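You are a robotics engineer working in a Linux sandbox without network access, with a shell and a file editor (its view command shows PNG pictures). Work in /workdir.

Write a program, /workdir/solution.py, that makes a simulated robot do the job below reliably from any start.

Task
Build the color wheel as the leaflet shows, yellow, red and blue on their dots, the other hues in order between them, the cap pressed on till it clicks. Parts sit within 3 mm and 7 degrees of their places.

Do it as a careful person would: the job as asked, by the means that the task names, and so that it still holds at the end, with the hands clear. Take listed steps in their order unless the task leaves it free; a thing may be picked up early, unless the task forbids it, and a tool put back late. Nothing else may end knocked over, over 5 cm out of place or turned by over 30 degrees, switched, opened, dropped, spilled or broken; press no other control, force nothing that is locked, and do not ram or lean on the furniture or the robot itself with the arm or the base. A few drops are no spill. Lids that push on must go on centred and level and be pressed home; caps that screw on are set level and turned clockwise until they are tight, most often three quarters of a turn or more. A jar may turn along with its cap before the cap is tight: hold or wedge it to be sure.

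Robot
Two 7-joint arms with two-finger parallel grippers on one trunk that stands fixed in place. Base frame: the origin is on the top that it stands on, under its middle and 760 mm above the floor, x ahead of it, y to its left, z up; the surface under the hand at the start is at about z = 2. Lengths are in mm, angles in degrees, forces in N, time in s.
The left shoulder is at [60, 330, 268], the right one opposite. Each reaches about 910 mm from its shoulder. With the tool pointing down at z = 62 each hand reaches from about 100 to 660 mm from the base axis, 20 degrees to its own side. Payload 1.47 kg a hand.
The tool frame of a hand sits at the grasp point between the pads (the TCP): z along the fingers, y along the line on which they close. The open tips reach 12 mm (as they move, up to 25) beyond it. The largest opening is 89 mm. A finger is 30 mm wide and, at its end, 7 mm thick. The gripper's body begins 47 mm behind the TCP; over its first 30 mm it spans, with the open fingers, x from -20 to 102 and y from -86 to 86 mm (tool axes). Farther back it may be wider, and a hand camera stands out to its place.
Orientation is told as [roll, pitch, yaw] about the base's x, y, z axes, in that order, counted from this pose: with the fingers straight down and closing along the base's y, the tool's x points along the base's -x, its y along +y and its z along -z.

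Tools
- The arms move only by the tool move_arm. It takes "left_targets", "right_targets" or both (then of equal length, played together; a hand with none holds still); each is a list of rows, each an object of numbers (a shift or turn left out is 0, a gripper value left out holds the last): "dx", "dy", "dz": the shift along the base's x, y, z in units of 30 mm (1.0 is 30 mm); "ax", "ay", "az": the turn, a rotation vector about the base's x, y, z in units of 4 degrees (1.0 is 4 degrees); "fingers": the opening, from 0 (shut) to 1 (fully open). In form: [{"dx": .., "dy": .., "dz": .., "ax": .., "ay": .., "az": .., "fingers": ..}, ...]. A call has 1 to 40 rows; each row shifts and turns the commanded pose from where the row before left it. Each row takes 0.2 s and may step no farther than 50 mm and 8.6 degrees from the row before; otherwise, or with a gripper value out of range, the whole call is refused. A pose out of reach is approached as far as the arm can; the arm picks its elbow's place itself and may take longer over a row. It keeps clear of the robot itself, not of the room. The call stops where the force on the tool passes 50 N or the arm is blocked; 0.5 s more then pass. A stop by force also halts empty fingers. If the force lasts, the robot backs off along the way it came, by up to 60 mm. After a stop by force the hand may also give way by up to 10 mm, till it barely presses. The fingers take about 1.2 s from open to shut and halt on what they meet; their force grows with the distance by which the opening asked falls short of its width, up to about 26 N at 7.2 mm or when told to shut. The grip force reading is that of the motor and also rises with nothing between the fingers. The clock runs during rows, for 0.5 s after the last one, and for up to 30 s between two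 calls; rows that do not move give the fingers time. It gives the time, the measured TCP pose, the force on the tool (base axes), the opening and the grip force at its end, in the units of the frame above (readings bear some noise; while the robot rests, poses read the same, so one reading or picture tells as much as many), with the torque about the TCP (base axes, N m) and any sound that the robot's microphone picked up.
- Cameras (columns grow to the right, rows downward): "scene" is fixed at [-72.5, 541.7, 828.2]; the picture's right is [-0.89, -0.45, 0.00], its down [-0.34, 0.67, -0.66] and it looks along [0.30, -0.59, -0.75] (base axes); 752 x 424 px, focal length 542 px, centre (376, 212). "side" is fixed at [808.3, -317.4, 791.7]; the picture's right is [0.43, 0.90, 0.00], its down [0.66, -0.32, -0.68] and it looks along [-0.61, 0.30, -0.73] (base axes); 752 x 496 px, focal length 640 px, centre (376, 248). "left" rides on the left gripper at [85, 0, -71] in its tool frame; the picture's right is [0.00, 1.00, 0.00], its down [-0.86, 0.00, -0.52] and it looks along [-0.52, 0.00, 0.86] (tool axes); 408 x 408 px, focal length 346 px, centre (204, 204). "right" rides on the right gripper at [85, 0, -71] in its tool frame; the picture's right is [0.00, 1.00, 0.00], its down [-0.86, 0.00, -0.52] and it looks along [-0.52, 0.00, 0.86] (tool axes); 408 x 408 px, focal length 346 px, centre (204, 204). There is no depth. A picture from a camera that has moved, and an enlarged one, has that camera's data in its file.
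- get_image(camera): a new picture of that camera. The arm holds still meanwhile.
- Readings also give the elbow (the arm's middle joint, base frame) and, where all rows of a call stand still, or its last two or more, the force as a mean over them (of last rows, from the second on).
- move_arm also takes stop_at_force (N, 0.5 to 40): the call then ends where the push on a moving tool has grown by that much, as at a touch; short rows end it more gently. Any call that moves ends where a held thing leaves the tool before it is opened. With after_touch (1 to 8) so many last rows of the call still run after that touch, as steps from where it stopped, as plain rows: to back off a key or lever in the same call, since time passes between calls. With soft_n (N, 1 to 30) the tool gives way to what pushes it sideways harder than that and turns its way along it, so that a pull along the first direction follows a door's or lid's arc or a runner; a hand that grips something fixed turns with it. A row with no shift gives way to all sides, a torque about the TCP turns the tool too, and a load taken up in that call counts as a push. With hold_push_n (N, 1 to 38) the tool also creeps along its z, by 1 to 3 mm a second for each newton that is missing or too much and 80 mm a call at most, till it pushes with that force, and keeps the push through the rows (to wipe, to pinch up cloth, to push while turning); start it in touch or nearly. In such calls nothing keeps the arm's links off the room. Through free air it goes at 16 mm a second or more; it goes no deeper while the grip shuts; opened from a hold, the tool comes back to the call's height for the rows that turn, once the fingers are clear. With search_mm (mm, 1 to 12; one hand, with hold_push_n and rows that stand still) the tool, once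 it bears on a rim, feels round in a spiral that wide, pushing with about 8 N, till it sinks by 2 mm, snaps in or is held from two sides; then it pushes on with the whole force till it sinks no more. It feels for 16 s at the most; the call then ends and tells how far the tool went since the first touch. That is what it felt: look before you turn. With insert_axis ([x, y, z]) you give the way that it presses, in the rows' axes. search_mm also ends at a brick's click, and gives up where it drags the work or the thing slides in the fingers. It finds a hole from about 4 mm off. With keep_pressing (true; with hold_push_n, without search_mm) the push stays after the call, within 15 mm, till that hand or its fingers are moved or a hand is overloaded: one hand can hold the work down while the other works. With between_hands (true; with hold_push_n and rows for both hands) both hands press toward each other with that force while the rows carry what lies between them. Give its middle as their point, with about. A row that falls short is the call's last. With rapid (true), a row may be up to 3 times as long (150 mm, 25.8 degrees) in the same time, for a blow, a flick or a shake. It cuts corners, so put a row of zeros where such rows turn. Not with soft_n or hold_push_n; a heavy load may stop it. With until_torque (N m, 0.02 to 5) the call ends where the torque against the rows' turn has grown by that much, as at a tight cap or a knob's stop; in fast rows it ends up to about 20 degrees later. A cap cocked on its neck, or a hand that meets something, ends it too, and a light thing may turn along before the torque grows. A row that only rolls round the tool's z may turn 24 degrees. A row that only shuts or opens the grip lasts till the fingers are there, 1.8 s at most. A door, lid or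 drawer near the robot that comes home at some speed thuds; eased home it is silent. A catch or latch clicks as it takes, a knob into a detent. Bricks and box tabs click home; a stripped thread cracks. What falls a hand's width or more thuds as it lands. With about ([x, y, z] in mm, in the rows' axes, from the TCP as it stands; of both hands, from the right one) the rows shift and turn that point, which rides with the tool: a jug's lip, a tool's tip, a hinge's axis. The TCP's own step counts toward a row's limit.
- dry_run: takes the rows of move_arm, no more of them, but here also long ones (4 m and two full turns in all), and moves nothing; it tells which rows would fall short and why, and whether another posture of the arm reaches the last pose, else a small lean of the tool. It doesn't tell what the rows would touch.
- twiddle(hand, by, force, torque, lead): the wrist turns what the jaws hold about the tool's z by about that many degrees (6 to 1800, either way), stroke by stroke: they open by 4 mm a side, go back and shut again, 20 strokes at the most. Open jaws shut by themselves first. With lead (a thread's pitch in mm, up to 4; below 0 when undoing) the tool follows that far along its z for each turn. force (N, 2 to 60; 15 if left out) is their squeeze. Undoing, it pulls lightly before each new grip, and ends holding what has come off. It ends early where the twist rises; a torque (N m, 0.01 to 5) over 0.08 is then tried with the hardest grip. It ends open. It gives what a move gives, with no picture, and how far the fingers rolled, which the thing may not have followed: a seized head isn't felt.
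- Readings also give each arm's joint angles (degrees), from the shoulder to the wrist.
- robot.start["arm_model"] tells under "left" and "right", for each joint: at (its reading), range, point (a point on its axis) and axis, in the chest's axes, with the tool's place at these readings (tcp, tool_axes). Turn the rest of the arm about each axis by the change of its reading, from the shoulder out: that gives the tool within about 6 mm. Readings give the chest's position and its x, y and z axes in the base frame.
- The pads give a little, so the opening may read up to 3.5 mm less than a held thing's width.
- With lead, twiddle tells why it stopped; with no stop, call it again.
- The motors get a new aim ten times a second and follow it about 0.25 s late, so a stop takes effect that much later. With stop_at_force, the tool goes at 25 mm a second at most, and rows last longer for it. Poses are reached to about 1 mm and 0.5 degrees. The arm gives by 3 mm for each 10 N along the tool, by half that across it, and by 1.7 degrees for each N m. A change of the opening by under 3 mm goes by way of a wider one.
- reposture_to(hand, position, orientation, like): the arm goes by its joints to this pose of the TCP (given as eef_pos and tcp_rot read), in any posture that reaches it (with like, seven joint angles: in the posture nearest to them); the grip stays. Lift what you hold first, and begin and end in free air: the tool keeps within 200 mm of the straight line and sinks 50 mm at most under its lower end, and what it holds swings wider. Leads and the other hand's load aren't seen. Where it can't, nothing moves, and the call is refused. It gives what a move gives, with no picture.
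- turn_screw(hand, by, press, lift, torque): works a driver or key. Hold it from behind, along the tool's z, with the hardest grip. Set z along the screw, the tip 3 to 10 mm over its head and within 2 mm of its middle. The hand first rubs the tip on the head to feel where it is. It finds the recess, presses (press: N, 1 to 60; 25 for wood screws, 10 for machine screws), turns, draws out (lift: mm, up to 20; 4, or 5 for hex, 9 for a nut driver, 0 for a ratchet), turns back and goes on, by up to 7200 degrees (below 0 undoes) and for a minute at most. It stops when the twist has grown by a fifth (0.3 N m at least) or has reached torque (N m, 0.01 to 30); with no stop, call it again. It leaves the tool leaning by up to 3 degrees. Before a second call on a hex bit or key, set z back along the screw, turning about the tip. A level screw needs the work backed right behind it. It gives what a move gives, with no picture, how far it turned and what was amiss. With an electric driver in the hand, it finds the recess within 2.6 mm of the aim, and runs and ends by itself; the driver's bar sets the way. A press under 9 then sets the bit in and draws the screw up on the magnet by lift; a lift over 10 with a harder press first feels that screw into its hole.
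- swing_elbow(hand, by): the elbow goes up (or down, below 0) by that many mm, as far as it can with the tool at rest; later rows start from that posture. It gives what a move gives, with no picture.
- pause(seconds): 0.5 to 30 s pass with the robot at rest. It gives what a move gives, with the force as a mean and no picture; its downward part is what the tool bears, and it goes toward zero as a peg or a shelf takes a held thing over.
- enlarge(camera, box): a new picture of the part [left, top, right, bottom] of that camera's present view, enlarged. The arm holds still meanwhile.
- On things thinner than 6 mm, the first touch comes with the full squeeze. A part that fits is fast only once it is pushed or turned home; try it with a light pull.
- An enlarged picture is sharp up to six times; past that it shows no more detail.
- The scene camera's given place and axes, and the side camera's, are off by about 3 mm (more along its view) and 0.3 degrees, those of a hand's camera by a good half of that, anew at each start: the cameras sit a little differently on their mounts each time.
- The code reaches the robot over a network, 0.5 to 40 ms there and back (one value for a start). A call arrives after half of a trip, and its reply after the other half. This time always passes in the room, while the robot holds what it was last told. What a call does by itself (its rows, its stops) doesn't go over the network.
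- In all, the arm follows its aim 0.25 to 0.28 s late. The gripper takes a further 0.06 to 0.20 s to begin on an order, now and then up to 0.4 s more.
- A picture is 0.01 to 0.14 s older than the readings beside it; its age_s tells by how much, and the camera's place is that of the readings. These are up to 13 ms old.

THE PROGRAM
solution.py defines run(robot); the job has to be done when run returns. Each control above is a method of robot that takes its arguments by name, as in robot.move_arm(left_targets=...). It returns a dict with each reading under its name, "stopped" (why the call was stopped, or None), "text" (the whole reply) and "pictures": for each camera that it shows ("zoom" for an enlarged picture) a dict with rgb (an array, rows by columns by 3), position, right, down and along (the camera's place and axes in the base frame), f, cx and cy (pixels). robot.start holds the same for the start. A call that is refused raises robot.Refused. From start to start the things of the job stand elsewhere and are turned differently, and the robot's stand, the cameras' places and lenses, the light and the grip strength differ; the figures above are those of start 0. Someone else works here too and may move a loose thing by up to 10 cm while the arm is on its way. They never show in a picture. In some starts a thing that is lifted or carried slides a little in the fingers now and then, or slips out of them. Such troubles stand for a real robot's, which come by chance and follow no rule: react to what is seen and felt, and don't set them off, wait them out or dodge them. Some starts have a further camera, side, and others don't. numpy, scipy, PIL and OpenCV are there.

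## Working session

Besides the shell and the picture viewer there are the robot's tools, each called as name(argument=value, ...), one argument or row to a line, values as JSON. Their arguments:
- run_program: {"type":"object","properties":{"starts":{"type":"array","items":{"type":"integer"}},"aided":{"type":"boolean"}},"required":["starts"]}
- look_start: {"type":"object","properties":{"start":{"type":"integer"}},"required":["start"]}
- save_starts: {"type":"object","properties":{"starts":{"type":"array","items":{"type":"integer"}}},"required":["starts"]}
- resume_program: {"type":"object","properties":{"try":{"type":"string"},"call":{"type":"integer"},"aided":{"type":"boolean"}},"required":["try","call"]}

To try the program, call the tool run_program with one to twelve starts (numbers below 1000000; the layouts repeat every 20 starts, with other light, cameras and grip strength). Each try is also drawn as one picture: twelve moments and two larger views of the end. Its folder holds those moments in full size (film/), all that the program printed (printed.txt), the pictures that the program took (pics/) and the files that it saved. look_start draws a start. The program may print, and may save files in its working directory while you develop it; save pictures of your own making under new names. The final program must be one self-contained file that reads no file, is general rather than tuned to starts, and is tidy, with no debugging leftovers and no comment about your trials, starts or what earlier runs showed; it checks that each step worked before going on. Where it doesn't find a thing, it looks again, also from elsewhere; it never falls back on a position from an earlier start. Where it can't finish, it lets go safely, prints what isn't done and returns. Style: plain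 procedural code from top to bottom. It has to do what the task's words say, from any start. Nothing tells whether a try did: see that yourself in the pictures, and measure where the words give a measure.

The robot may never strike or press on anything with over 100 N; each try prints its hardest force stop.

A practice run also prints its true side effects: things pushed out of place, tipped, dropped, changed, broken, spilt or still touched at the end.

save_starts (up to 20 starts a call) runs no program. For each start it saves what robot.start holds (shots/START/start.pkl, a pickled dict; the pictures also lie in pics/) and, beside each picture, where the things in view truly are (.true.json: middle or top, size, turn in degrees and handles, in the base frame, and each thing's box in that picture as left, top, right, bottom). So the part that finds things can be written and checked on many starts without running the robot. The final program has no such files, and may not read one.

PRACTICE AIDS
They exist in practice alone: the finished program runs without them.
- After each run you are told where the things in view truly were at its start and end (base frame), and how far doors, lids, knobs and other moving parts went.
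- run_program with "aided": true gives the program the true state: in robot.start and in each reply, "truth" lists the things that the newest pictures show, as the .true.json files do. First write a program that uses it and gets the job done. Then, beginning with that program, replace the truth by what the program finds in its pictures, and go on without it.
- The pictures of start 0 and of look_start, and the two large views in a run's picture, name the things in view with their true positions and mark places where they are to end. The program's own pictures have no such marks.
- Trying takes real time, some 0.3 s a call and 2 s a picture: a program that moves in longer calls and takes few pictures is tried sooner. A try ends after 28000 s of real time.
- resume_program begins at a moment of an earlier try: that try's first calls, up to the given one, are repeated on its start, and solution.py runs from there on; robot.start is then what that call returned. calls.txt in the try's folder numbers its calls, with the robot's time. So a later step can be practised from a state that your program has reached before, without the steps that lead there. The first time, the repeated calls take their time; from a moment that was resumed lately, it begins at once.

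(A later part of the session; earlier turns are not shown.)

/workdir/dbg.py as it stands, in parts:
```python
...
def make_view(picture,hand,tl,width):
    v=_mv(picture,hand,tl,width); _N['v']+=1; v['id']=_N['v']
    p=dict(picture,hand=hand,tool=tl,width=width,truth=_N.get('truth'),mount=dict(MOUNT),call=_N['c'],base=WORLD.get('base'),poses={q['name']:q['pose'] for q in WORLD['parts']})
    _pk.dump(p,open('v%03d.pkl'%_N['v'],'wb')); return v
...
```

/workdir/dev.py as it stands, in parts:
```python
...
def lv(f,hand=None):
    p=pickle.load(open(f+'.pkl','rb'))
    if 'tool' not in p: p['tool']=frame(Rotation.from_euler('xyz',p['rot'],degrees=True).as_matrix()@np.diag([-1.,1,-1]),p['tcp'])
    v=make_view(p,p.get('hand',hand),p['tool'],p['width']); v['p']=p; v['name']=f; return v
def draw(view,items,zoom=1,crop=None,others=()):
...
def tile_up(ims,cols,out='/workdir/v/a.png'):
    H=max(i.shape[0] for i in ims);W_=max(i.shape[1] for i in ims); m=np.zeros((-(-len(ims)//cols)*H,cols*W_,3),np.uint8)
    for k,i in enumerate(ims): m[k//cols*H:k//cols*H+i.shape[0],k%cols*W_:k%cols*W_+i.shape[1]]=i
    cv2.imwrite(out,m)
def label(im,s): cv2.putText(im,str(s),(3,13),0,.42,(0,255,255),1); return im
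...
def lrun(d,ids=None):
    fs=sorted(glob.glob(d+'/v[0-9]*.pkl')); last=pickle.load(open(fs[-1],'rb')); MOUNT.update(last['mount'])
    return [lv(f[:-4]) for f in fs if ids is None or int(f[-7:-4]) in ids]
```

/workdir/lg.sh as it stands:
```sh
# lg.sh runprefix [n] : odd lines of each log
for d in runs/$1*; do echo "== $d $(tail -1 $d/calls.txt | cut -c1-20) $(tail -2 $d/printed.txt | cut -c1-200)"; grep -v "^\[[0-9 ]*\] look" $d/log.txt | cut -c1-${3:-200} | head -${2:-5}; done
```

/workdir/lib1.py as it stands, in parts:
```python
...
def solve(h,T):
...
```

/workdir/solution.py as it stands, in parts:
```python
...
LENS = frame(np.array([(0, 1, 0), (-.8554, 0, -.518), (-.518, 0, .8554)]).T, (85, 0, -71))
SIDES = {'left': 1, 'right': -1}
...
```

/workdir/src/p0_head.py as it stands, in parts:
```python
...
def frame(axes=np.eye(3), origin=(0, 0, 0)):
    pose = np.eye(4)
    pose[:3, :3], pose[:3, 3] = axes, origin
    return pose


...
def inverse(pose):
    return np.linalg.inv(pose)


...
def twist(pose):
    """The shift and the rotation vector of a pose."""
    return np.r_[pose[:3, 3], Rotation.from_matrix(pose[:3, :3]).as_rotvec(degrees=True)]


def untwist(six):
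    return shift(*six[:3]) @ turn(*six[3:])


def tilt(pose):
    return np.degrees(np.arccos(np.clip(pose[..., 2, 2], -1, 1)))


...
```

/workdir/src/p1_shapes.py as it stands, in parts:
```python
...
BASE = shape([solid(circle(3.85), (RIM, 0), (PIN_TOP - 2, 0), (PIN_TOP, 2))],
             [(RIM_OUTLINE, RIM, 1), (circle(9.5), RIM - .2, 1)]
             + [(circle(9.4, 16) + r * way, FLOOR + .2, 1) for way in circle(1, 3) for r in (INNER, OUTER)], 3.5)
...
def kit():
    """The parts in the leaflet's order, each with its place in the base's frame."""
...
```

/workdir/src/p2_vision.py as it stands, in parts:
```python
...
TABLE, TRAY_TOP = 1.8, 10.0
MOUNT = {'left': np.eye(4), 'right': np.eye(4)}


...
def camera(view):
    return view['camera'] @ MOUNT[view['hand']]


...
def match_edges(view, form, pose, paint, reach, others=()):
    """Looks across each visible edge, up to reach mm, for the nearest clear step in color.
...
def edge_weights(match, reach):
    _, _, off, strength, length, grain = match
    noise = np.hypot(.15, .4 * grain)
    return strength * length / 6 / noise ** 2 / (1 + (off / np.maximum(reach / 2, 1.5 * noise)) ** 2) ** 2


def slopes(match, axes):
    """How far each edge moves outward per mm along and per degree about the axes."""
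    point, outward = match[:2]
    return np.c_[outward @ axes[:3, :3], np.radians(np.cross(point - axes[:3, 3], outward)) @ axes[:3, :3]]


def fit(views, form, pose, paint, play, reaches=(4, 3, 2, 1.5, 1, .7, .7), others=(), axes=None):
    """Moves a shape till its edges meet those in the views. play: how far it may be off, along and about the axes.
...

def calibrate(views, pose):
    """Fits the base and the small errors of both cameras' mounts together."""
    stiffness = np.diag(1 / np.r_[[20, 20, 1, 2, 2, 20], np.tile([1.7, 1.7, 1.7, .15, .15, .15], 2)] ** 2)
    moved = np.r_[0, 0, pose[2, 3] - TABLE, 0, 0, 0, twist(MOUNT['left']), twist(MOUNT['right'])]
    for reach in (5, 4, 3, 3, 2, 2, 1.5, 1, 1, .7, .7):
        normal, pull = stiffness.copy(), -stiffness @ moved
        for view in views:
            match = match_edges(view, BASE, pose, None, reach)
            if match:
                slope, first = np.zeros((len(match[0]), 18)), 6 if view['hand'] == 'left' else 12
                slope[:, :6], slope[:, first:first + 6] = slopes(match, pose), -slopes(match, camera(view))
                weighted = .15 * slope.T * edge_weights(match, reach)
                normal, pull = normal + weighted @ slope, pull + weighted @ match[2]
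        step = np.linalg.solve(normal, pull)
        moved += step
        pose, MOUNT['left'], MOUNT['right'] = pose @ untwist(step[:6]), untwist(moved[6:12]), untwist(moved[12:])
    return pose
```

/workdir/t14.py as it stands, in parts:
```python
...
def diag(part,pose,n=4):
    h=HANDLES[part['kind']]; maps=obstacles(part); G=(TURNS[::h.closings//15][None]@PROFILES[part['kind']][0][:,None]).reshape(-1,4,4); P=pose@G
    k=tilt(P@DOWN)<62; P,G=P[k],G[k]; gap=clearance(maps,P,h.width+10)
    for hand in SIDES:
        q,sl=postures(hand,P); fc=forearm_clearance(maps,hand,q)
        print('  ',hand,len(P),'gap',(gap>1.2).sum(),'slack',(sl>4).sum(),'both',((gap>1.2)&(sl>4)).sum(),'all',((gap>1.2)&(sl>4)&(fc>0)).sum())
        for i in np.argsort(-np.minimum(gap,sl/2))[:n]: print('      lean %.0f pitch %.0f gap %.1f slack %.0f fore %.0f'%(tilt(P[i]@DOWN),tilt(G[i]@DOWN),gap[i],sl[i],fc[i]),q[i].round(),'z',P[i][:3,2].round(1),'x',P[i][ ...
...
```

run_program(
  starts=[7,0,3],
  aided=true,
)

```text
start 7: the program ran to its end; ended at 409 s after 121 calls; force stops 0; side effects: none; picture: runs/013_start7/film.png
truly, at the start (base frame, mm): color wheel base middle [243.0, -23.0, 35.0], turned -80.0 degrees; yellow tile middle [267.0, 265.0, 23.0], turned -90.0 degrees; amber tile middle [325.0, 210.0, 21.0], turned -98.0 degrees; orange tile middle [165.0, 330.0, 18.0], turned -89.0 degrees; vermilion tile middle [325.0, 375.0, 21.0], turned -80.0 degrees; red tile middle [167.0, 190.0, 19.0], turned -71.0 degrees; magenta tile middle [325.0, 320.0, 21.0], turned -105.0 degrees; violet tile middle [200.0, 397.0, 23.0], turned -6.0 degrees; indigo tile middle [267.0, 320.0, 21.0], turned -98.0 degrees; blue tile middle [325.0, 265.0, 23.0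], turned 80.0 degrees; teal tile middle [209.0, 265.0, 21.0], turned -80.0 degrees; green tile middle [267.0, 210.0, 23.0], turned 90.0 degrees; lime tile middle [267.0, 375.0, 21.0], turned 80.0 degrees; yellow center piece middle [265.0, -213.0, 23.0], turned -90.0 degrees; red center piece middle [323.0, -213.0, 23.0], turned -90.0 degrees; blue center piece middle [182.0, -207.0, 23.0], turned 108.0 degrees
truly, at the end (base frame, mm): color wheel base middle [243.0, -23.0, 35.0], turned -80.0 degrees; yellow tile middle [267.0, 265.0, 23.0], turned -90.0 degrees; amber tile middle [325.0, 210.0, 21.0], turned -98.0 degrees; orange tile middle [165.0, 330.0, 18.0], turned -89.0 degrees; vermilion tile middle [325.0, 375.0, 21.0], turned -80.0 degrees; red tile middle [167.0, 190.0, 19.0], turned -71.0 degrees; magenta tile middle [325.0, 320.0, 21.0], turned -105.0 degrees; violet tile middle [200.0, 397.0, 23.0], turned -6.0 degrees; indigo tile middle [267.0, 320.0, 21.0], turned -98.0 degrees; blue tile middle [325.0, 265.0, 23.0], turned 80.0 degrees; teal tile middle [209.0, 265.0, 21.0], turned -80.0 degrees; green tile middle [267.0, 210.0, 23.0], turned 90.0 degrees; lime tile middle [267.0, 375.0, 21.0], turned 80.0 degrees; yellow center piece middle [265.0, -213.0, 23.0], turned -90.0 degrees; red center piece middle [323.0, -213.0, 23.0], turned -90.0 degrees; blue center piece middle [182.0, -207.0, 23.0], turned 108.0 degrees
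Not finished: the blue center piece could not be put in its place.

start 0: the program ran to its end; ended at 380 s after 110 calls; force stops 0; side effects: none; picture: runs/013_start0/film.png
truly, at the start (base frame, mm): color wheel base middle [222.0, -59.0, 34.0], turned 90.0 degrees; yellow tile middle [267.0, 165.0, 23.0], turned -90.0 degrees; amber tile middle [325.0, 110.0, 21.0], turned -98.0 degrees; orange tile middle [209.0, 220.0, 23.0], turned 90.0 degrees; vermilion tile middle [331.0, 318.0, 17.0], turned 115.0 degrees; red tile middle [190.0, 85.0, 23.0], turned -52.0 degrees; magenta tile middle [340.0, 219.0, 21.0], turned 173.0 degrees; violet tile middle [209.0, 275.0, 23.0], turned -90.0 degrees; indigo tile middle [267.0, 220.0, 21.0], turned -98.0 degrees; blue tile middle [325.0, 165.0, 23.0], turned 80.0 degrees; teal tile middle [209.0, 165.0, 21.0], turned -80.0 degrees; green tile middle [266.0, 73.0, 21.0], turned 126.0 degrees; lime tile middle [267.0, 275.0, 21.0], turned 80.0 degrees; yellow center piece middle [265.0, -313.0, 23.0], turned -90.0 degrees; red center piece middle [323.0, -313.0, 23.0], turned -90.0 degrees; blue center piece middle [202.0, -367.0, 23.0], turned 71.0 degrees
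truly, at the end (base frame, mm): color wheel base middle [222.0, -59.0, 34.0], turned 90.0 degrees; yellow tile middle [267.0, 165.0, 23.0], turned -90.0 degrees; amber tile middle [325.0, 110.0, 21.0], turned -98.0 degrees; orange tile middle [209.0, 220.0, 23.0], turned 90.0 degrees; vermilion tile middle [331.0, 318.0, 17.0], turned 115.0 degrees; red tile middle [190.0, 85.0, 23.0], turned -52.0 degrees; magenta tile middle [340.0, 219.0, 21.0], turned 173.0 degrees; violet tile middle [209.0, 275.0, 23.0], turned -90.0 degrees; indigo tile middle [267.0, 220.0, 21.0], turned -98.0 degrees; blue tile middle [325.0, 165.0, 23.0], turned 80.0 degrees; teal tile middle [209.0, 165.0, 21.0], turned -80.0 degrees; green tile middle [266.0, 73.0, 21.0], turned 126.0 degrees; lime tile middle [267.0, 275.0, 21.0], turned 80.0 degrees; yellow center piece middle [265.0, -313.0, 23.0], turned -90.0 degrees; red center piece middle [323.0, -313.0, 23.0], turned -90.0 degrees; blue center piece middle [202.0, -367.0, 23.0], turned 71.0 degrees
Not finished: the blue center piece could not be put in its place.

start 3: the program ran to its end; ended at 313 s after 95 calls; force stops 0; side effects: wheel inner blue is still touched; picture: runs/013_start3/film.png
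truly, at the start (base frame, mm): color wheel base middle [267.0, 60.0, 35.0], turned -90.0 degrees; yellow tile middle [267.0, 315.0, 23.0], turned -90.0 degrees; amber tile middle [325.0, 260.0, 21.0], turned -98.0 degrees; orange tile middle [209.0, 370.0, 23.0], turned 90.0 degrees; vermilion tile middle [337.0, 445.0, 21.0], turned 172.0 degrees; red tile middle [163.0, 223.0, 17.0], turned -131.0 degrees; magenta tile middle [325.0, 370.0, 21.0], turned -105.0 degrees; violet tile middle [209.0, 425.0, 23.0], turned -90.0 degrees; indigo tile middle [267.0, 370.0, 21.0], turned -98.0 degrees; blue tile middle [325.0, 315.0, 23.0], turned 80.0 degrees; teal tile middle [202.0, 295.0, 21.0], turned 79.0 degrees; green tile middle [267.0, 260.0, 23.0], turned 90.0 degrees; lime tile middle [267.0, 456.0, 21.0], turned -138.0 degrees; yellow center piece middle [265.0, -163.0, 23.0], turned -90.0 degrees; red center piece middle [323.0, -163.0, 23.0], turned -90.0 degrees; blue center piece middle [207.0, -163.0, 23.0], turned -90.0 degrees
truly, at the end (base frame, mm): color wheel base middle [267.0, 60.0, 35.0], turned -90.0 degrees; yellow tile middle [267.0, 315.0, 23.0], turned -90.0 degrees; amber tile middle [325.0, 260.0, 21.0], turned -98.0 degrees; orange tile middle [209.0, 370.0, 23.0], turned 90.0 degrees; vermilion tile middle [337.0, 445.0, 21.0], turned 172.0 degrees; red tile middle [163.0, 223.0, 17.0], turned -131.0 degrees; magenta tile middle [325.0, 370.0, 21.0], turned -105.0 degrees; violet tile middle [209.0, 425.0, 23.0], turned -90.0 degrees; indigo tile middle [267.0, 370.0, 21.0], turned -98.0 degrees; blue tile middle [325.0, 315.0, 23.0], turned 80.0 degrees; teal tile middle [202.0, 295.0, 21.0], turned 79.0 degrees; green tile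 middle [267.0, 260.0, 23.0], turned 90.0 degrees; lime tile middle [267.0, 456.0, 21.0], turned -138.0 degrees; yellow center piece middle [265.0, -163.0, 23.0], turned -90.0 degrees; red center piece middle [323.0, -163.0, 23.0], turned -90.0 degrees; blue center piece middle [252.0, -567.0, 274.0], turned 147.0 degrees
Not finished: no aim.
```

```bash
cd /workdir && sh lg.sh 013_start7 14 230; sh lg.sh 013_start3 30 230
```

```text
== runs/013_start7 121 408.9 s move_arm Not finished: the blue center piece could not be put in its place.
[28 67] map_room trays ['[ 267.4 -271.4   10.5] y-0.0 t0.2', '[267.9 292.4  10.9] y-0.1 t0.2'] (2.6s)
[36 97] travel right True to [235.6 -10.  140.2] y-60.0 t158.8 at [232.2  -8.7 141.8] y-59.8 t158.6 q [-21. -52.  83. 133.  34.  72.  97.] want [ 70.  -3.   0. 135. -18.  63. 141.] 
[38 101] travel right True to [293.  -73.3 118. ] y-45.0 t156.2 at [293.3 -73.5 117.6] y-44.8 t156.0 q [-29. -21.  62. 147.  49.  62.  44.] want [ 36. -10.   0. 149.  31.  50.  58.] 
[40 104] travel right True to [262.1  -5.7 138.4] y45.0 t179.8 at [263.1  -5.6 139.6] y44.7 t179.8 q [-10. -24.  67. 142.  28.  52.  -9.] want [ 58.  -9.   0. 143.  -0.  46.  13.] 
[41 104] calibrate [242.9 -24.4   1.7] y10.2 t0.1 share 0.78 L [ 1.3 -1.5  0.5 -0.  -0.   0.1] R [ 1.2  0.2  0.7  0.  -0.1 -0.1] (1.1s)
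[45 146] inspect blue center piece 0.61 [ 183.2 -207.7    9.3] y-161.4 t0.1 mid [ 183.2 -207.7   21.8] v[19, 20] true [182.0, -207.0, 23.0] y-162.0 t0 
[45 146] misplacement blue center piece 210.5 mm 68.3 deg [-131.5  164.   -10.2    0.1   -0.1] 
[45 146] plan blue center piece left lean 0 pitch 0 c[ 0.  0. 20.] rest None 
[47 157]    ! move_arm None ['left hand out of reach, approached as far as the arm can: row 27 (row 27: the arm would meet the other arm; short by 10.0 mm and 1.0 degrees)']
[48 158]    ! swing_elbow None ['left hand out of reach, approached as far as the arm can: row 1']
[49 159]    ! move_arm None ['left hand out of reach, approached as far as the arm can: row 1 (row 1: the arm would meet the other arm; short by 11.0 mm and 1.0 degrees)']
[50 160]    ! swing_elbow None ['left hand out of reach, approached as far as the arm can: row 1']
[50 160] travel left False to [ 183.2 -207.7  110.4] y33.6 t179.9 at [ 189.7 -200.2  113.5] y34.2 t179.5 q [ 38.  29.  43. 107. -24.  54. 126.] want [ 77.  23.   0. 107.   0.  50. 111.] 
[50 160] pick_up False w22.2 
== runs/013_start3 95 312.7 s move_arm Not finished: no aim.
[28 64] map_room trays ['[ 266.9 -222.    10.7] y0.1 t0.3', '[267.1 341.4   9.3] y0.1 t0.2'] (2.8s)
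[36 95] travel right True to [251.   59.4 140.2] y-0.0 t158.8 at [250.4  59.1 140.7] y-0.0 t158.8 q [-11. -25.  82. 140.   8.  37.  65.] want [ 71.  -3.   0. 139. -31.  42.  94.] 
[38 100] travel right True to [293.5  13.9 128.7] y-60.0 t166.2 at [293.3  13.4 130.1] y-60.0 t166.1 q [-18. -12.  68. 140.  36.  45.  84.] want [ 51.  -4.   0. 141.  20.  40.  96.] 
[40 105] travel right True to [254.2  81.9 138.4] y120.0 t179.8 at [254.2  82.3 138.1] y120.2 t180.0 q [ -7.  14.  74. 127. -18.  50. -42.] want [ 65.   4.   0. 128.   0.  48. -55.] 
[41 105] calibrate [267.4  58.9   3.1] y-0.1 t0.2 share 0.75 L [ 0.3 -0.3 -3.1 -0.1 -0.   0.1] R [-0.1 -0.5 -0.1 -0.3 -0.1  0.1] (1.1s)
[42 139] travel right True to [ 241.7 -172.2  135. ] y165.0 t148.8 at [ 241.3 -171.7  135.6] y164.7 t148.8 q [ -81.   58.  107.  151.  -28.   76. -105.] want [  24.  -17.    0.  151.   20.   72. -152.] 
[44 144] travel right True to [ 233.3 -117.4  128.1] y60.0 t166.2 at [ 233.6 -117.7  128. ] y60.0 t166.4 q [-90.  24. 142. 151. -17.  63.   7.] want [ 52. -19.   0. 152.  -2.  61.  -7.] 
[45 144] inspect blue center piece 0.79 [ 206.9 -162.3    9.9] y-0.5 t0.2 mid [ 206.9 -162.3   22.4] v[19, 20] true [207.0, -163.0, 23.0] y0.0 t0 (1.0s)
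[45 144] misplacement blue center piece 251.7 mm 120.4 deg [-191.8  162.7  -10.7   -0.1    0.3] 
[45 144] plan blue center piece left lean 0 pitch 0 c[ 0.  0. 20.] rest None 
[46 150] travel right True to [ 250.1 -560.   300. ] y-60.0 t180.0 at [ 249.7 -560.3  300.4] y-60.1 t179.6 q [-157.   62.  136.  133.  -38.   98.   52.] want [-50. -36.   0. 137.   0.  79.  10.] 
[49 162] support 0.35 v[21] [ 207.1 -162.6    9.9] y-0.5 t0.2 
[49 162] pick_up False w22.0 
[51 173] travel right True to [ 197.6 -127.6  132.6] y-75.0 t148.8 at [ 197.7 -128.6  132.1] y-75.1 t148.4 q [-84.  16. 156. 149. -23.  75. 161.] want [ 71. -15.   0. 149. -18.  73. 155.] 
[53 178] travel right True to [ 252.4 -136.   125.7] y30.0 t166.2 at [ 252.8 -135.5  126.5] y30.2 t165.9 q [-76.  36. 120. 151. -27.  67.  38.] want [ 43. -19.   0. 152.   4.  60.  11.] 
[54 178] inspect blue center piece 0.85 [ 206.4 -163.1    9.4] y-0.2 t0.3 mid [ 206.4 -163.    21.9] v[22, 23] true [207.0, -163.0, 23.0] y0.0 t0 (1.1s)
[54 178] misplacement blue center piece 252.6 mm 120.1 deg [-192.2  163.5  -11.1    0.     0.5] 
[54 178] plan blue center piece left lean 0 pitch 0 c[ 0.  0. 20.] rest None 
[55 184] travel right True to [ 250.1 -560.   300. ] y-80.0 t180.0 at [ 249.4 -560.   299. ] y-80.2 t179.9 q [-154.   65.  135.  133.  -41.  100.   75.] want [-50. -36.   0. 137.   0.  79.  30.] 
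[57 190] support 0.08 v[24] [ 206.5 -163.     9.6] y-0.5 t0.1 
[57 190] pick_up False w22.0 
[59 201] travel right True to [ 197.1 -128.3  132.2] y-75.0 t148.8 at [ 197.3 -129.   131. ] y-74.9 t149.0 q [-85.  16. 156. 149. -22.  75. 160.] want [ 71. -15.   0. 149. -18.  73. 155.] 
[61 206] travel right True to [ 251.9 -136.8  125.3] y30.0 t166.2 at [ 251.9 -137.2  125. ] y30.1 t166.1 q [-77.  36. 121. 151. -27.  66.  38.] want [ 43. -19.   0. 153.   4.  60.  11.] 
[62 206] inspect blue center piece 0.83 [ 206.3 -163.2    9.4] y-0.2 t0.3 mid [ 206.3 -163.1   21.9] v[25, 26] true [207.0, -163.0, 23.0] y0.0 t0 (1.1s)
[62 206] misplacement blue center piece 252.7 mm 120.1 deg [-192.2  163.7  -11.1    0.     0.6] 
[62 206] plan blue center piece left lean 0 pitch 0 c[ 0.  0. 20.] rest None 
[63 212] travel right True to [ 250.1 -560.   300. ] y-80.0 t180.0 at [ 250.1 -559.6  299.4] y-80.1 t179.9 q [-154.   64.  135.  133.  -40.  100.   75.] want [-50. -36.   0. 137.   0.  79.  30.] 
[65 218] support 0.14 v[27] [ 206.3 -163.1    9.6] y-0.2 t0.3 
[65 218] pick_up False w22.0 
[67 229] travel right True to [ 197.  -128.4  132.2] y-75.0 t148.8 at [ 196.5 -128.3  131.4] y-74.8 t148.4 q [-83.  16. 155. 149. -23.  75. 161.] want [ 71. -15.   0. 149. -18.  73. 156.] 
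```

```bash
cd /workdir && grep -v "^\[[0-9 ]*\] look\|travel" runs/013_start3/log.txt | tail -7 | cut -c1-200; cat > sv.py <<'E'
# sv.py run part ids... : draw views with the part pose known at that time
from dev import *
d='runs/'+sys.argv[1]; name=sys.argv[2].replace('_',' '); ids=list(map(int,sys.argv[3:])); ims=[]
for i in ids:
    v=lv(d+'/v%03d'%i); MOUNT.update(v['p']['mount']); part=[p for p in kit() if p['name']==name][0]; pose=v['p']['poses'][name]
    if pose is None and v['p'].get('held') is not None: pose=v['p']['tool']@v['p']['held']
    ims.append(label(draw(v,[(part['shape'],pose)] if pose is not None else []),'%d age %.2f'%(i,v['p'].get('age_s',-1))))
tile_up(ims,4)
E
python sv.py 013_start3 blue_center_piece 20 21 24 27; sed -i "s/call=_N\['c'\],/call=_N['c'],held=HELD[hand] and HELD[hand]['held'],/" dbg.py
```

```text
[81 274] pick_up False w22.0 
[86 291] inspect blue center piece 0.87 [ 206.4 -163.2    9.5] y-0.1 t0.3 mid [ 206.4 -163.1   22. ] v[34, 35] true [207.0, -163.0, 23.0] y0.0 t0 (1.7s)
[86 291] misplacement blue center piece 252.6 mm 120.0 deg [-192.2  163.5  -11.1    0.1    0.5] 
[86 291] plan blue center piece right lean 15 pitch 15 c[ 6.  0. 23.] rest None 
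[88 295] support 0.43 v[36] [ 206.5 -163.2    9.3] y-0.1 t0.0 
[91 301] feel short -0.5 F[0.1 0.1 0.7] 
[94 306] pick_up True w11.9 
```

View /workdir/v/a.png

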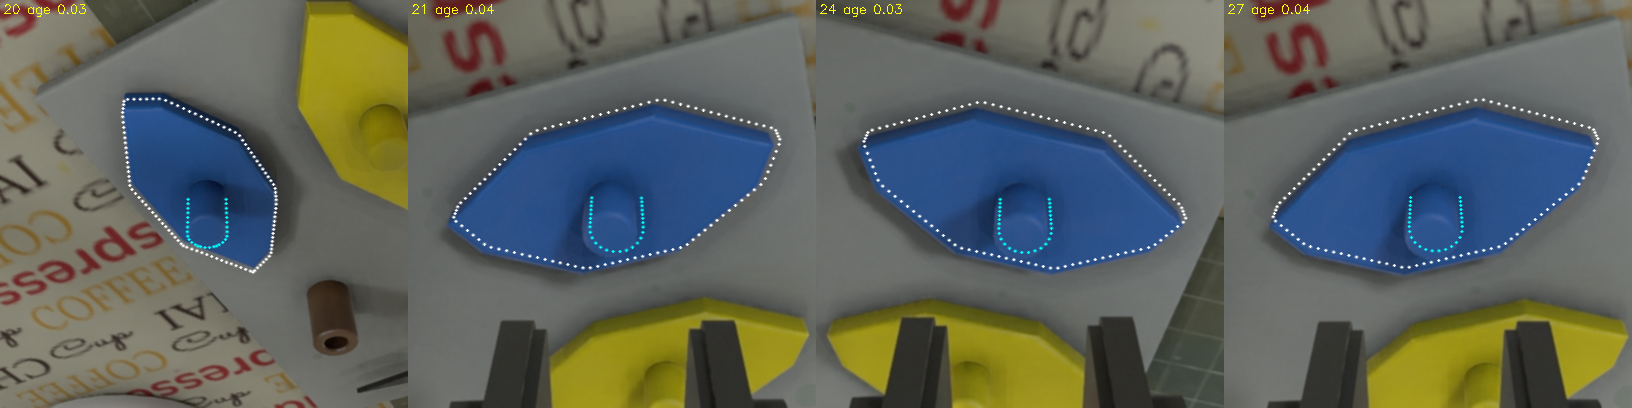

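```bash
cd /workdir && cat > t17.py <<'E'
from dev import *
d='runs/013_start3'; V=lrun(d); part=kit()[0]; base=V[-1]['p']['base']; P=V[20]['p']['poses'][part['name']]
for i,v in enumerate(V):
    c=camera(v); yaw=np.degrees(np.arctan2(c[1,0],c[0,0])); 
    if i>=18: p,s=fit([v],part['shape'],P,part['paint'],(5,5,.01,.01,.01,3),(4,3,2,1,.7)); ref=P
    else: p,s=fit([v],BASE,base,None,(5,5,.01,.01,.01,3),(4,3,2,1,.7)); ref=base
    dlt=p[:3,3]-ref[:3,3]
    if s>.3: print(i+1,v['hand'],c[:3,3].round(),'yaw %.0f slant %.0f'%(yaw,180-tilt(c)),'%.2f'%s,dlt[:2].round(1),'cam',(c[:3,:3].T@dlt)[:2].round(1),'tool',(twist(inverse(v['p']['tool']@LENS)@v['camera'])).round(1))
E
OMP_NUM_THREADS=1 python t17.py
```

```text
3 right [ 255. -265.  401.] yaw 45 slant 0 0.97 [0.1 1.3] cam [ 1.  -0.9] tool [ 0.3 -0.9  0.1 -0.  -0.1  0. ]
5 right [220. -10. 394.] yaw 30 slant 10 0.91 [-0.3  1.1] cam [ 0.3 -1.1] tool [-0.2 -1.1 -0.1 -0.  -0.  -0. ]
6 right [ 397. -211.  344.] yaw -135 slant 31 0.92 [-0.9  2.2] cam [-0.9  1.9] tool [-0.4  0.6  0.6  0.1  0.   0. ]
8 left [358. 634. 346.] yaw -30 slant 31 0.90 [ 0.2 -0.6] cam [0.5 0.3] tool [0.9 0.8 0.8 0.  0.  0. ]
9 left [254. 263. 404.] yaw 135 slant 0 0.93 [ 0.2 -0.2] cam [-0.3 -0. ] tool [-1.  -1.1  0.4  0.  -0.  -0. ]
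10 left [399. 120. 347.] yaw -135 slant 31 0.91 [-0.1 -0.6] cam [ 0.5 -0.3] tool [ 0.9 -1.1 -0.   0.  -0.   0. ]
11 left [220.   9. 395.] yaw 150 slant 10 0.91 [ 0.2 -0.4] cam [-0.4 -0.2] tool [-1.  -1.2  0.6  0.1 -0.   0. ]
12 left [398. 213. 346.] yaw -45 slant 31 0.92 [ 0.  -0.4] cam [0.3 0.3] tool [0.9 0.5 0.6 0.1 0.  0. ]
13 left [230.  48. 239.] yaw 105 slant 10 0.94 [ 0.4 -0.1] cam [-0.2  0.3] tool [-1.1 -0.2  0.4  0.1 -0.  -0. ]
14 left [401. 135. 178.] yaw -60 slant 45 0.92 [ 0.1 -0.1] cam [ 0.1 -0. ] tool [0.8 0.1 0.9 0.  0.  0. ]
15 left [364.   1. 213.] yaw -120 slant 31 0.89 [ 0.  -0.1] cam [ 0.1 -0.1] tool [ 0.4 -1.   0.1  0.1  0.1  0. ]
16 right [304.  60. 237.] yaw -90 slant 10 0.93 [-0.3  1. ] cam [-1.   0.3] tool [-0.5  0.1  0.2  0.   0.1  0. ]
17 right [343. -73. 178.] yaw -150 slant 45 0.91 [-0.6  0.3] cam [0.3 0.4] tool [-0.2  0.4  0.5  0.1  0.  -0. ]
18 right [211. 157. 209.] yaw 30 slant 32 0.93 [-0.7  2.5] cam [ 0.7 -2.1] tool [-0.1 -0.6 -0.5  0.  -0.  -0. ]
19 right [ 206. -161.  241.] yaw 75 slant 0 0.91 [-0.2  0.4] cam [ 0.3 -0.3] tool [ 0.6 -0.7 -0.2  0.  -0.  -0. ]
20 right [283. -30. 177.] yaw -30 slant 45 0.89 [ 0.3 -0.5] cam [0.5 0.2] tool [-0.8 -0.4 -0.2  0.1 -0.  -0. ]
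21 left [ 124. -139.  184.] yaw 75 slant 31 0.93 [ 1.  -1.9] cam [-1.6  1.2] tool [-0.9 -0.2  0.9 -0.  -0.   0. ]
22 right [ 207. -163.  237.] yaw -165 slant 0 0.92 [-0.6 -0.6] cam [ 0.7 -0.4] tool [ 0.2  0.4  0.1  0.1 -0.  -0. ]
23 right [339. -85. 175.] yaw -60 slant 46 0.92 [ 0.1 -0.8] cam [0.7 0.2] tool [-0.7  0.3 -0.1  0.1  0.1  0. ]
24 left [ 122. -186.  183.] yaw 105 slant 31 0.93 [ 1.2 -1.4] cam [-1.7  0.7] tool [-1.  -0.1  0.4  0.  -0.   0. ]
25 right [ 207. -164.  236.] yaw -165 slant 1 0.92 [-0.7 -0.7] cam [ 0.9 -0.5] tool [ 0.2  0.6 -0.2  0.1  0.  -0. ]
26 right [338. -87. 173.] yaw -60 slant 45 0.88 [-0.  -0.9] cam [0.8 0.3] tool [-0.6  0.2 -0.2  0.   0.   0.1]
27 left [ 123. -141.  182.] yaw 75 slant 31 0.92 [ 1.1 -2.2] cam [-1.8  1.4] tool [-1.3  0.2  0.4  0.1 -0.  -0. ]
28 right [ 206. -163.  236.] yaw -165 slant 0 0.92 [-0.7 -0.8] cam [ 0.9 -0.6] tool [ 0.3  0.2  0.2  0.1 -0.   0. ]
29 right [338. -86. 173.] yaw -60 slant 46 0.91 [ 0.3 -0.6] cam [0.7 0. ] tool [-0.8 -0.1  0.2  0.1  0.1  0. ]
30 left [ 122. -141.  183.] yaw 75 slant 31 0.93 [ 1.1 -1.7] cam [-1.4  1.3] tool [-0.8  0.   0.6  0.   0.  -0. ]
31 right [ 206. -164.  237.] yaw -165 slant 0 0.92 [-0.6 -0.7] cam [ 0.8 -0.5] tool [ 0.2  0.4 -0.1  0.1  0.   0.1]
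32 right [337. -87. 175.] yaw -60 slant 45 0.93 [ 0.2 -0.6] cam [0.7 0.1] tool [-0.6  0.   0.2  0.   0.   0. ]
33 left [ 133. -143.  184.] yaw 75 slant 31 0.92 [ 1.  -2.1] cam [-1.8  1.3] tool [-1.   0.2  0.8 -0.  -0.  -0. ]
34 right [ 206. -164.  236.] yaw -165 slant 0 0.92 [-0.6 -0.7] cam [ 0.8 -0.6] tool [ 0.1  0.2  0.1  0.1 -0.  -0. ]
35 right [339. -86. 174.] yaw -60 slant 45 0.91 [-0.  -0.8] cam [0.7 0.3] tool [-0.6  0.   0.2 -0.  -0.   0. ]
36 right [277. -90. 161.] yaw -45 slant 47 0.92 [ 0.7 -0.1] cam [ 0.6 -0.3] tool [-0.7 -0.1  0.   0.   0.  -0. ]
```

```bash
cd /workdir && python - <<'E'
s=open('src/p2_vision.py').read()
s=s.replace("MOUNT = {'left': np.eye(4), 'right': np.eye(4)}\n","""
# For each arm, the small errors of its camera's mount and of its own stand.
MOUNT = {'left': np.eye(4), 'right': np.eye(4)}
STAND = {'left': np.eye(4), 'right': np.eye(4)}
""")
s=s.replace("return view['camera'] @ MOUNT[view['hand']]","return STAND[view['hand']] @ view['camera'] @ MOUNT[view['hand']]")
a=s.index('def calibrate(')
s=s[:a]+'''def calibrate(views, pose):
    """Fits the base and the small errors of both arms and their cameras together."""
    arm_play = [1.7, 1.7, 1.7, .15, .15, .15, 1, 1, 1] + [ROTP] * 3
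    stiffness = np.diag(1 / np.r_[20, 20, 1, 2, 2, 20, arm_play, arm_play] ** 2)
    moved = np.r_[0, 0, pose[2, 3] - TABLE, 0, 0, 0, np.zeros(24)]
    centre, blocks = frame(origin=pose[:3, 3]), {'left': slice(6, 18), 'right': slice(18, 30)}
    for reach in (5, 4, 3, 3, 2, 2, 1.5, 1, 1, .7, .7):
        for hand, block in blocks.items():
            MOUNT[hand], STAND[hand] = untwist(moved[block][:6]), centre @ untwist(moved[block][6:]) @ inverse(centre)
        normal, pull = stiffness.copy(), -stiffness @ moved
        for view in views:
            match = match_edges(view, BASE, pose, None, reach)
            if match:
                slope = np.zeros((len(match[0]), 30))
                slope[:, :6] = slopes(match, pose)
                slope[:, blocks[view['hand']]] = -np.c_[slopes(match, camera(view)), slopes(match, centre)]
                weighted = .15 * slope.T * edge_weights(match, reach)
                normal, pull = normal + weighted @ slope, pull + weighted @ match[2]
        step = np.linalg.solve(normal, pull)
        moved, pose = moved + step, pose @ untwist(step[:6])
    return pose


'''
open('src/p2_vision.py','w').write(s)
E
cat > t17.py <<'E'
import dev
from dev import *
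for d in ['runs/013_start3','runs/013_start7','runs/013_start0']+['runs/012_start%d'%s for s in (14,17,19,2,12)]:
    V=lrun(d,range(1,22)); base=V[-1]['p']['base']
    print(d,'bias',[np.mean([(v['camera']@inverse(LENS))[:3,3]-v['p']['tool'][:3,3] for v in V if v['hand']==h],0).round(1) for h in SIDES],np.std([(v['camera']@inverse(LENS))[:3,3]-v['p']['tool'][:3,3] for v in V if v['hand']=='left'],0).round(1))
    for rp in (.001,.15):
        dev.ROTP=rp; b=calibrate(V[:18],base); R=[]
        for v in V[:18]:
            p,s=fit([v],BASE,b,None,(5,5,.01,.01,.01,3),(3,2,1,.7))
            if s>.3: R.append(np.linalg.norm((p-b)[:2,3]))
        C=frame(origin=b[:3,3])
        print('  ',rp,b[:3,3].round(1),'far %.2f close'%np.mean(R[:-6]),np.array(R[-6:]).round(1),*[(twist(MOUNT[h]).round(1),twist(inverse(C)@STAND[h]@C).round(1)) for h in SIDES])
E
OMP_NUM_THREADS=1 python t17.py | sed 's/array//g; s/[(),]//g; s/  */ /g'
```

```text
runs/013_start3 bias [[ 0.1 -1.2 -0.6] [-0.3 0.7 -0.1]] [0.2 0.2 0.2]
 0.001 [267. 59.5 2.2] far 0.39 close [0.2 0.1 0.1 0.1 0. 0. ] [ 0.4 -0.9 -2.7 -0.1 -0. 0.1] [-0.4 0.9 -0.1 -0. 0. -0. ] [-1. 1.1 0.6 -0. 0. 0. ] [ 0.4 -0.9 -0.3 0. -0. 0. ]
 0.15 [267. 59.5 2.2] far 0.37 close [0.2 0.1 0.1 0. 0. 0. ] [ 0.4 -0.9 -2.6 -0.1 -0. 0.1] [-0.4 0.9 -0.1 -0.1 0. -0. ] [-1. 1.1 0.6 -0. 0. 0. ] [ 0.4 -0.9 -0.3 0.1 -0. 0. ]
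runs/013_start7 bias [[-0.6 -1.2 -0.7] [ 0.1 0.9 -0.1]] [0.2 0.1 0.1]
 0.001 [243.3 -23.3 2. ] far 0.54 close [0. 0.1 0.1 0. 0.1 0. ] [ 1.3 -1.3 0.3 -0. -0. 0.1] [ 0.3 1. 0.1 -0. 0. 0. ] [-0.6 1.3 0.6 -0.1 -0. 0.1] [-0.3 -1. -0.3 0. -0. -0. ]
 0.15 [243.2 -23.3 2. ] far 0.51 close [0. 0.1 0.1 0. 0.1 0. ] [ 1.4 -1.3 0.3 -0. -0. 0.1] [ 0.3 1. 0.1 -0. 0. 0. ] [-0.6 1.3 0.6 -0.1 -0. 0.1] [-0.3 -1. -0.3 0. -0. -0. ]
runs/013_start0 bias [[ 0.8 1.3 -0.6] [-0.2 -0.8 -0.1]] [0.2 0.1 0.2]
 0.001 [222.8 -58.2 1.4] far 0.28 close [0.1 0.1 0.1 0.1 0.1 0.1] [-1.9 0.6 -2.9 -0. -0.1 0.1] [-0.5 -0.9 0.6 -0. -0. 0. ] [-0.7 -2.6 -0.3 0.1 -0.1 0. ] [ 0.5 0.9 -0.3 0. 0. -0. ]
 0.15 [222.8 -58.2 1.4] far 0.27 close [0.1 0.1 0.1 0.1 0.1 0.1] [-1.9 0.6 -2.9 -0. -0.1 0.1] [-0.5 -0.9 0.6 -0. -0. 0. ] [-0.7 -2.6 -0.3 0.1 -0.1 0. ] [ 0.5 0.9 -0.3 0. 0. -0. ]
runs/012_start14 bias [[ 1.2 0.4 -0.7] [-0.7 -0.4 -0.1]] [0.2 0.2 0.1]
 0.001 [220.9 -60.2 1.4] far 0.24 close [0.1 0. 0.1 0. 0.2 0.1] [-0.2 -0.6 -2.4 -0. 0.1 0.1] [-1. -0.3 0.2 -0. 0. -0. ] [-0.7 1.5 -2.7 -0.2 0.1 0. ] [ 0.9 0.3 0.2 0. -0. 0. ]
 0.15 [220.9 -60.2 1.4] far 0.23 close [0.1 0. 0.1 0. 0.2 0.1] [-0.2 -0.6 -2.4 -0. 0.1 0.1] [-1. -0.3 0.2 -0. 0. -0. ] [-0.7 1.5 -2.7 -0.2 0.1 0. ] [ 0.9 0.3 0.2 0. -0. 0. ]
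runs/012_start17 bias [[ 0.1 0.8 -0.5] [ 0.3 -0.4 -0.2]] [0.1 0.3 0.2]
 0.001 [ 268.4 -193.6 2.2] far 0.40 close [0.1 0.1 0. 0.1 0.1 0.2] [-0.9 0.5 0.6 -0.1 0.1 0.1] [-0. -0.5 0.1 -0. -0. -0. ] [ 1.2 -1.3 -0.2 -0.1 0. -0.1] [ 0. 0.5 -0.4 0. 0. 0. ]
 0.15 [ 268.4 -193.6 2.2] far 0.38 close [0.1 0.1 0. 0.1 0.1 0.2] [-0.9 0.4 0.6 -0.1 0.1 0.1] [-0. -0.5 0.1 -0. -0. -0. ] [ 1.2 -1.3 -0.2 -0.1 0. -0.1] [ 0. 0.5 -0.4 0. 0. 0. ]
runs/012_start19 bias [[-1. 0.1 -0.6] [ 0.6 0.1 -0.1]] [0.3 0.3 0.2]
 0.001 [234.5 -73.4 1.6] far 0.31 close [0.1 0.1 0.1 0. 0. 0.1] [ 0.4 0. -1.5 -0. -0. -0. ] [ 0.8 0. 0.2 -0. -0. -0. ] [-1.9 -1.6 -3. -0.1 0.1 -0.1] [-0.8 -0. 0.1 0. 0. 0. ]
 0.15 [234.5 -73.4 1.5] far 0.30 close [0.1 0. 0.1 0. 0. 0.1] [ 0.4 0. -1.5 -0. -0. -0.1] [ 0.8 0. 0.2 -0. -0. -0. ] [-1.9 -1.6 -3. -0.1 0.1 -0.1] [-0.8 -0. 0.1 0. 0. 0. ]
runs/012_start2 bias [[ 0.6 0.8 -0.6] [-0.2 -0.3 -0.2]] [0.2 0.3 0.2]
 0.001 [226.3 35.3 1.4] far 0.71 close [0.1 0.1 0.2 0.2 0.4 0.1] [-0.2 1.2 1.5 -0.1 0.1 0.1] [-0.5 -0.7 0.3 -0. -0. -0. ] [ 0.3 1.3 0.2 0.1 -0.2 -0.1] [0.5 0.7 0.1 0. 0. 0. ]
 0.15 [226.3 35.3 1.4] far 0.71 close [0.1 0.1 0.2 0.2 0.4 0.1] [-0.1 1.2 1.5 -0.1 0.1 0.1] [-0.5 -0.7 0.3 -0. -0. -0. ] [ 0.3 1.3 0.3 0.1 -0.2 -0.1] [0.5 0.7 0.1 0. 0. 0. ]
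runs/012_start12 bias [[ 0.2 -0.9 -0.5] [-0.5 0.5 -0.2]] [0.1 0.2 0.1]
 0.001 [266.7 1.5 2. ] far 0.34 close [0. 0. 0.2 0.2 0.1 0.1] [-0. -0.8 -2.7 -0.1 -0. -0.2] [-0.2 0.8 -0.4 -0. 0. 0. ] [-1.2 -1.1 0.6 -0.1 0.1 0.1] [ 0.2 -0.8 0.1 0. -0. -0. ]
 0.15 [266.7 1.5 2. ] far 0.34 close [0. 0. 0.2 0.2 0.1 0.1] [-0. -0.8 -2.7 -0.1 -0. -0.2] [-0.2 0.8 -0.4 -0. 0. 0. ] [-1.2 -1.1 0.6 -0.1 0.1 0.1] [ 0.2 -0.8 0.1 0. -0. -0. ]
```

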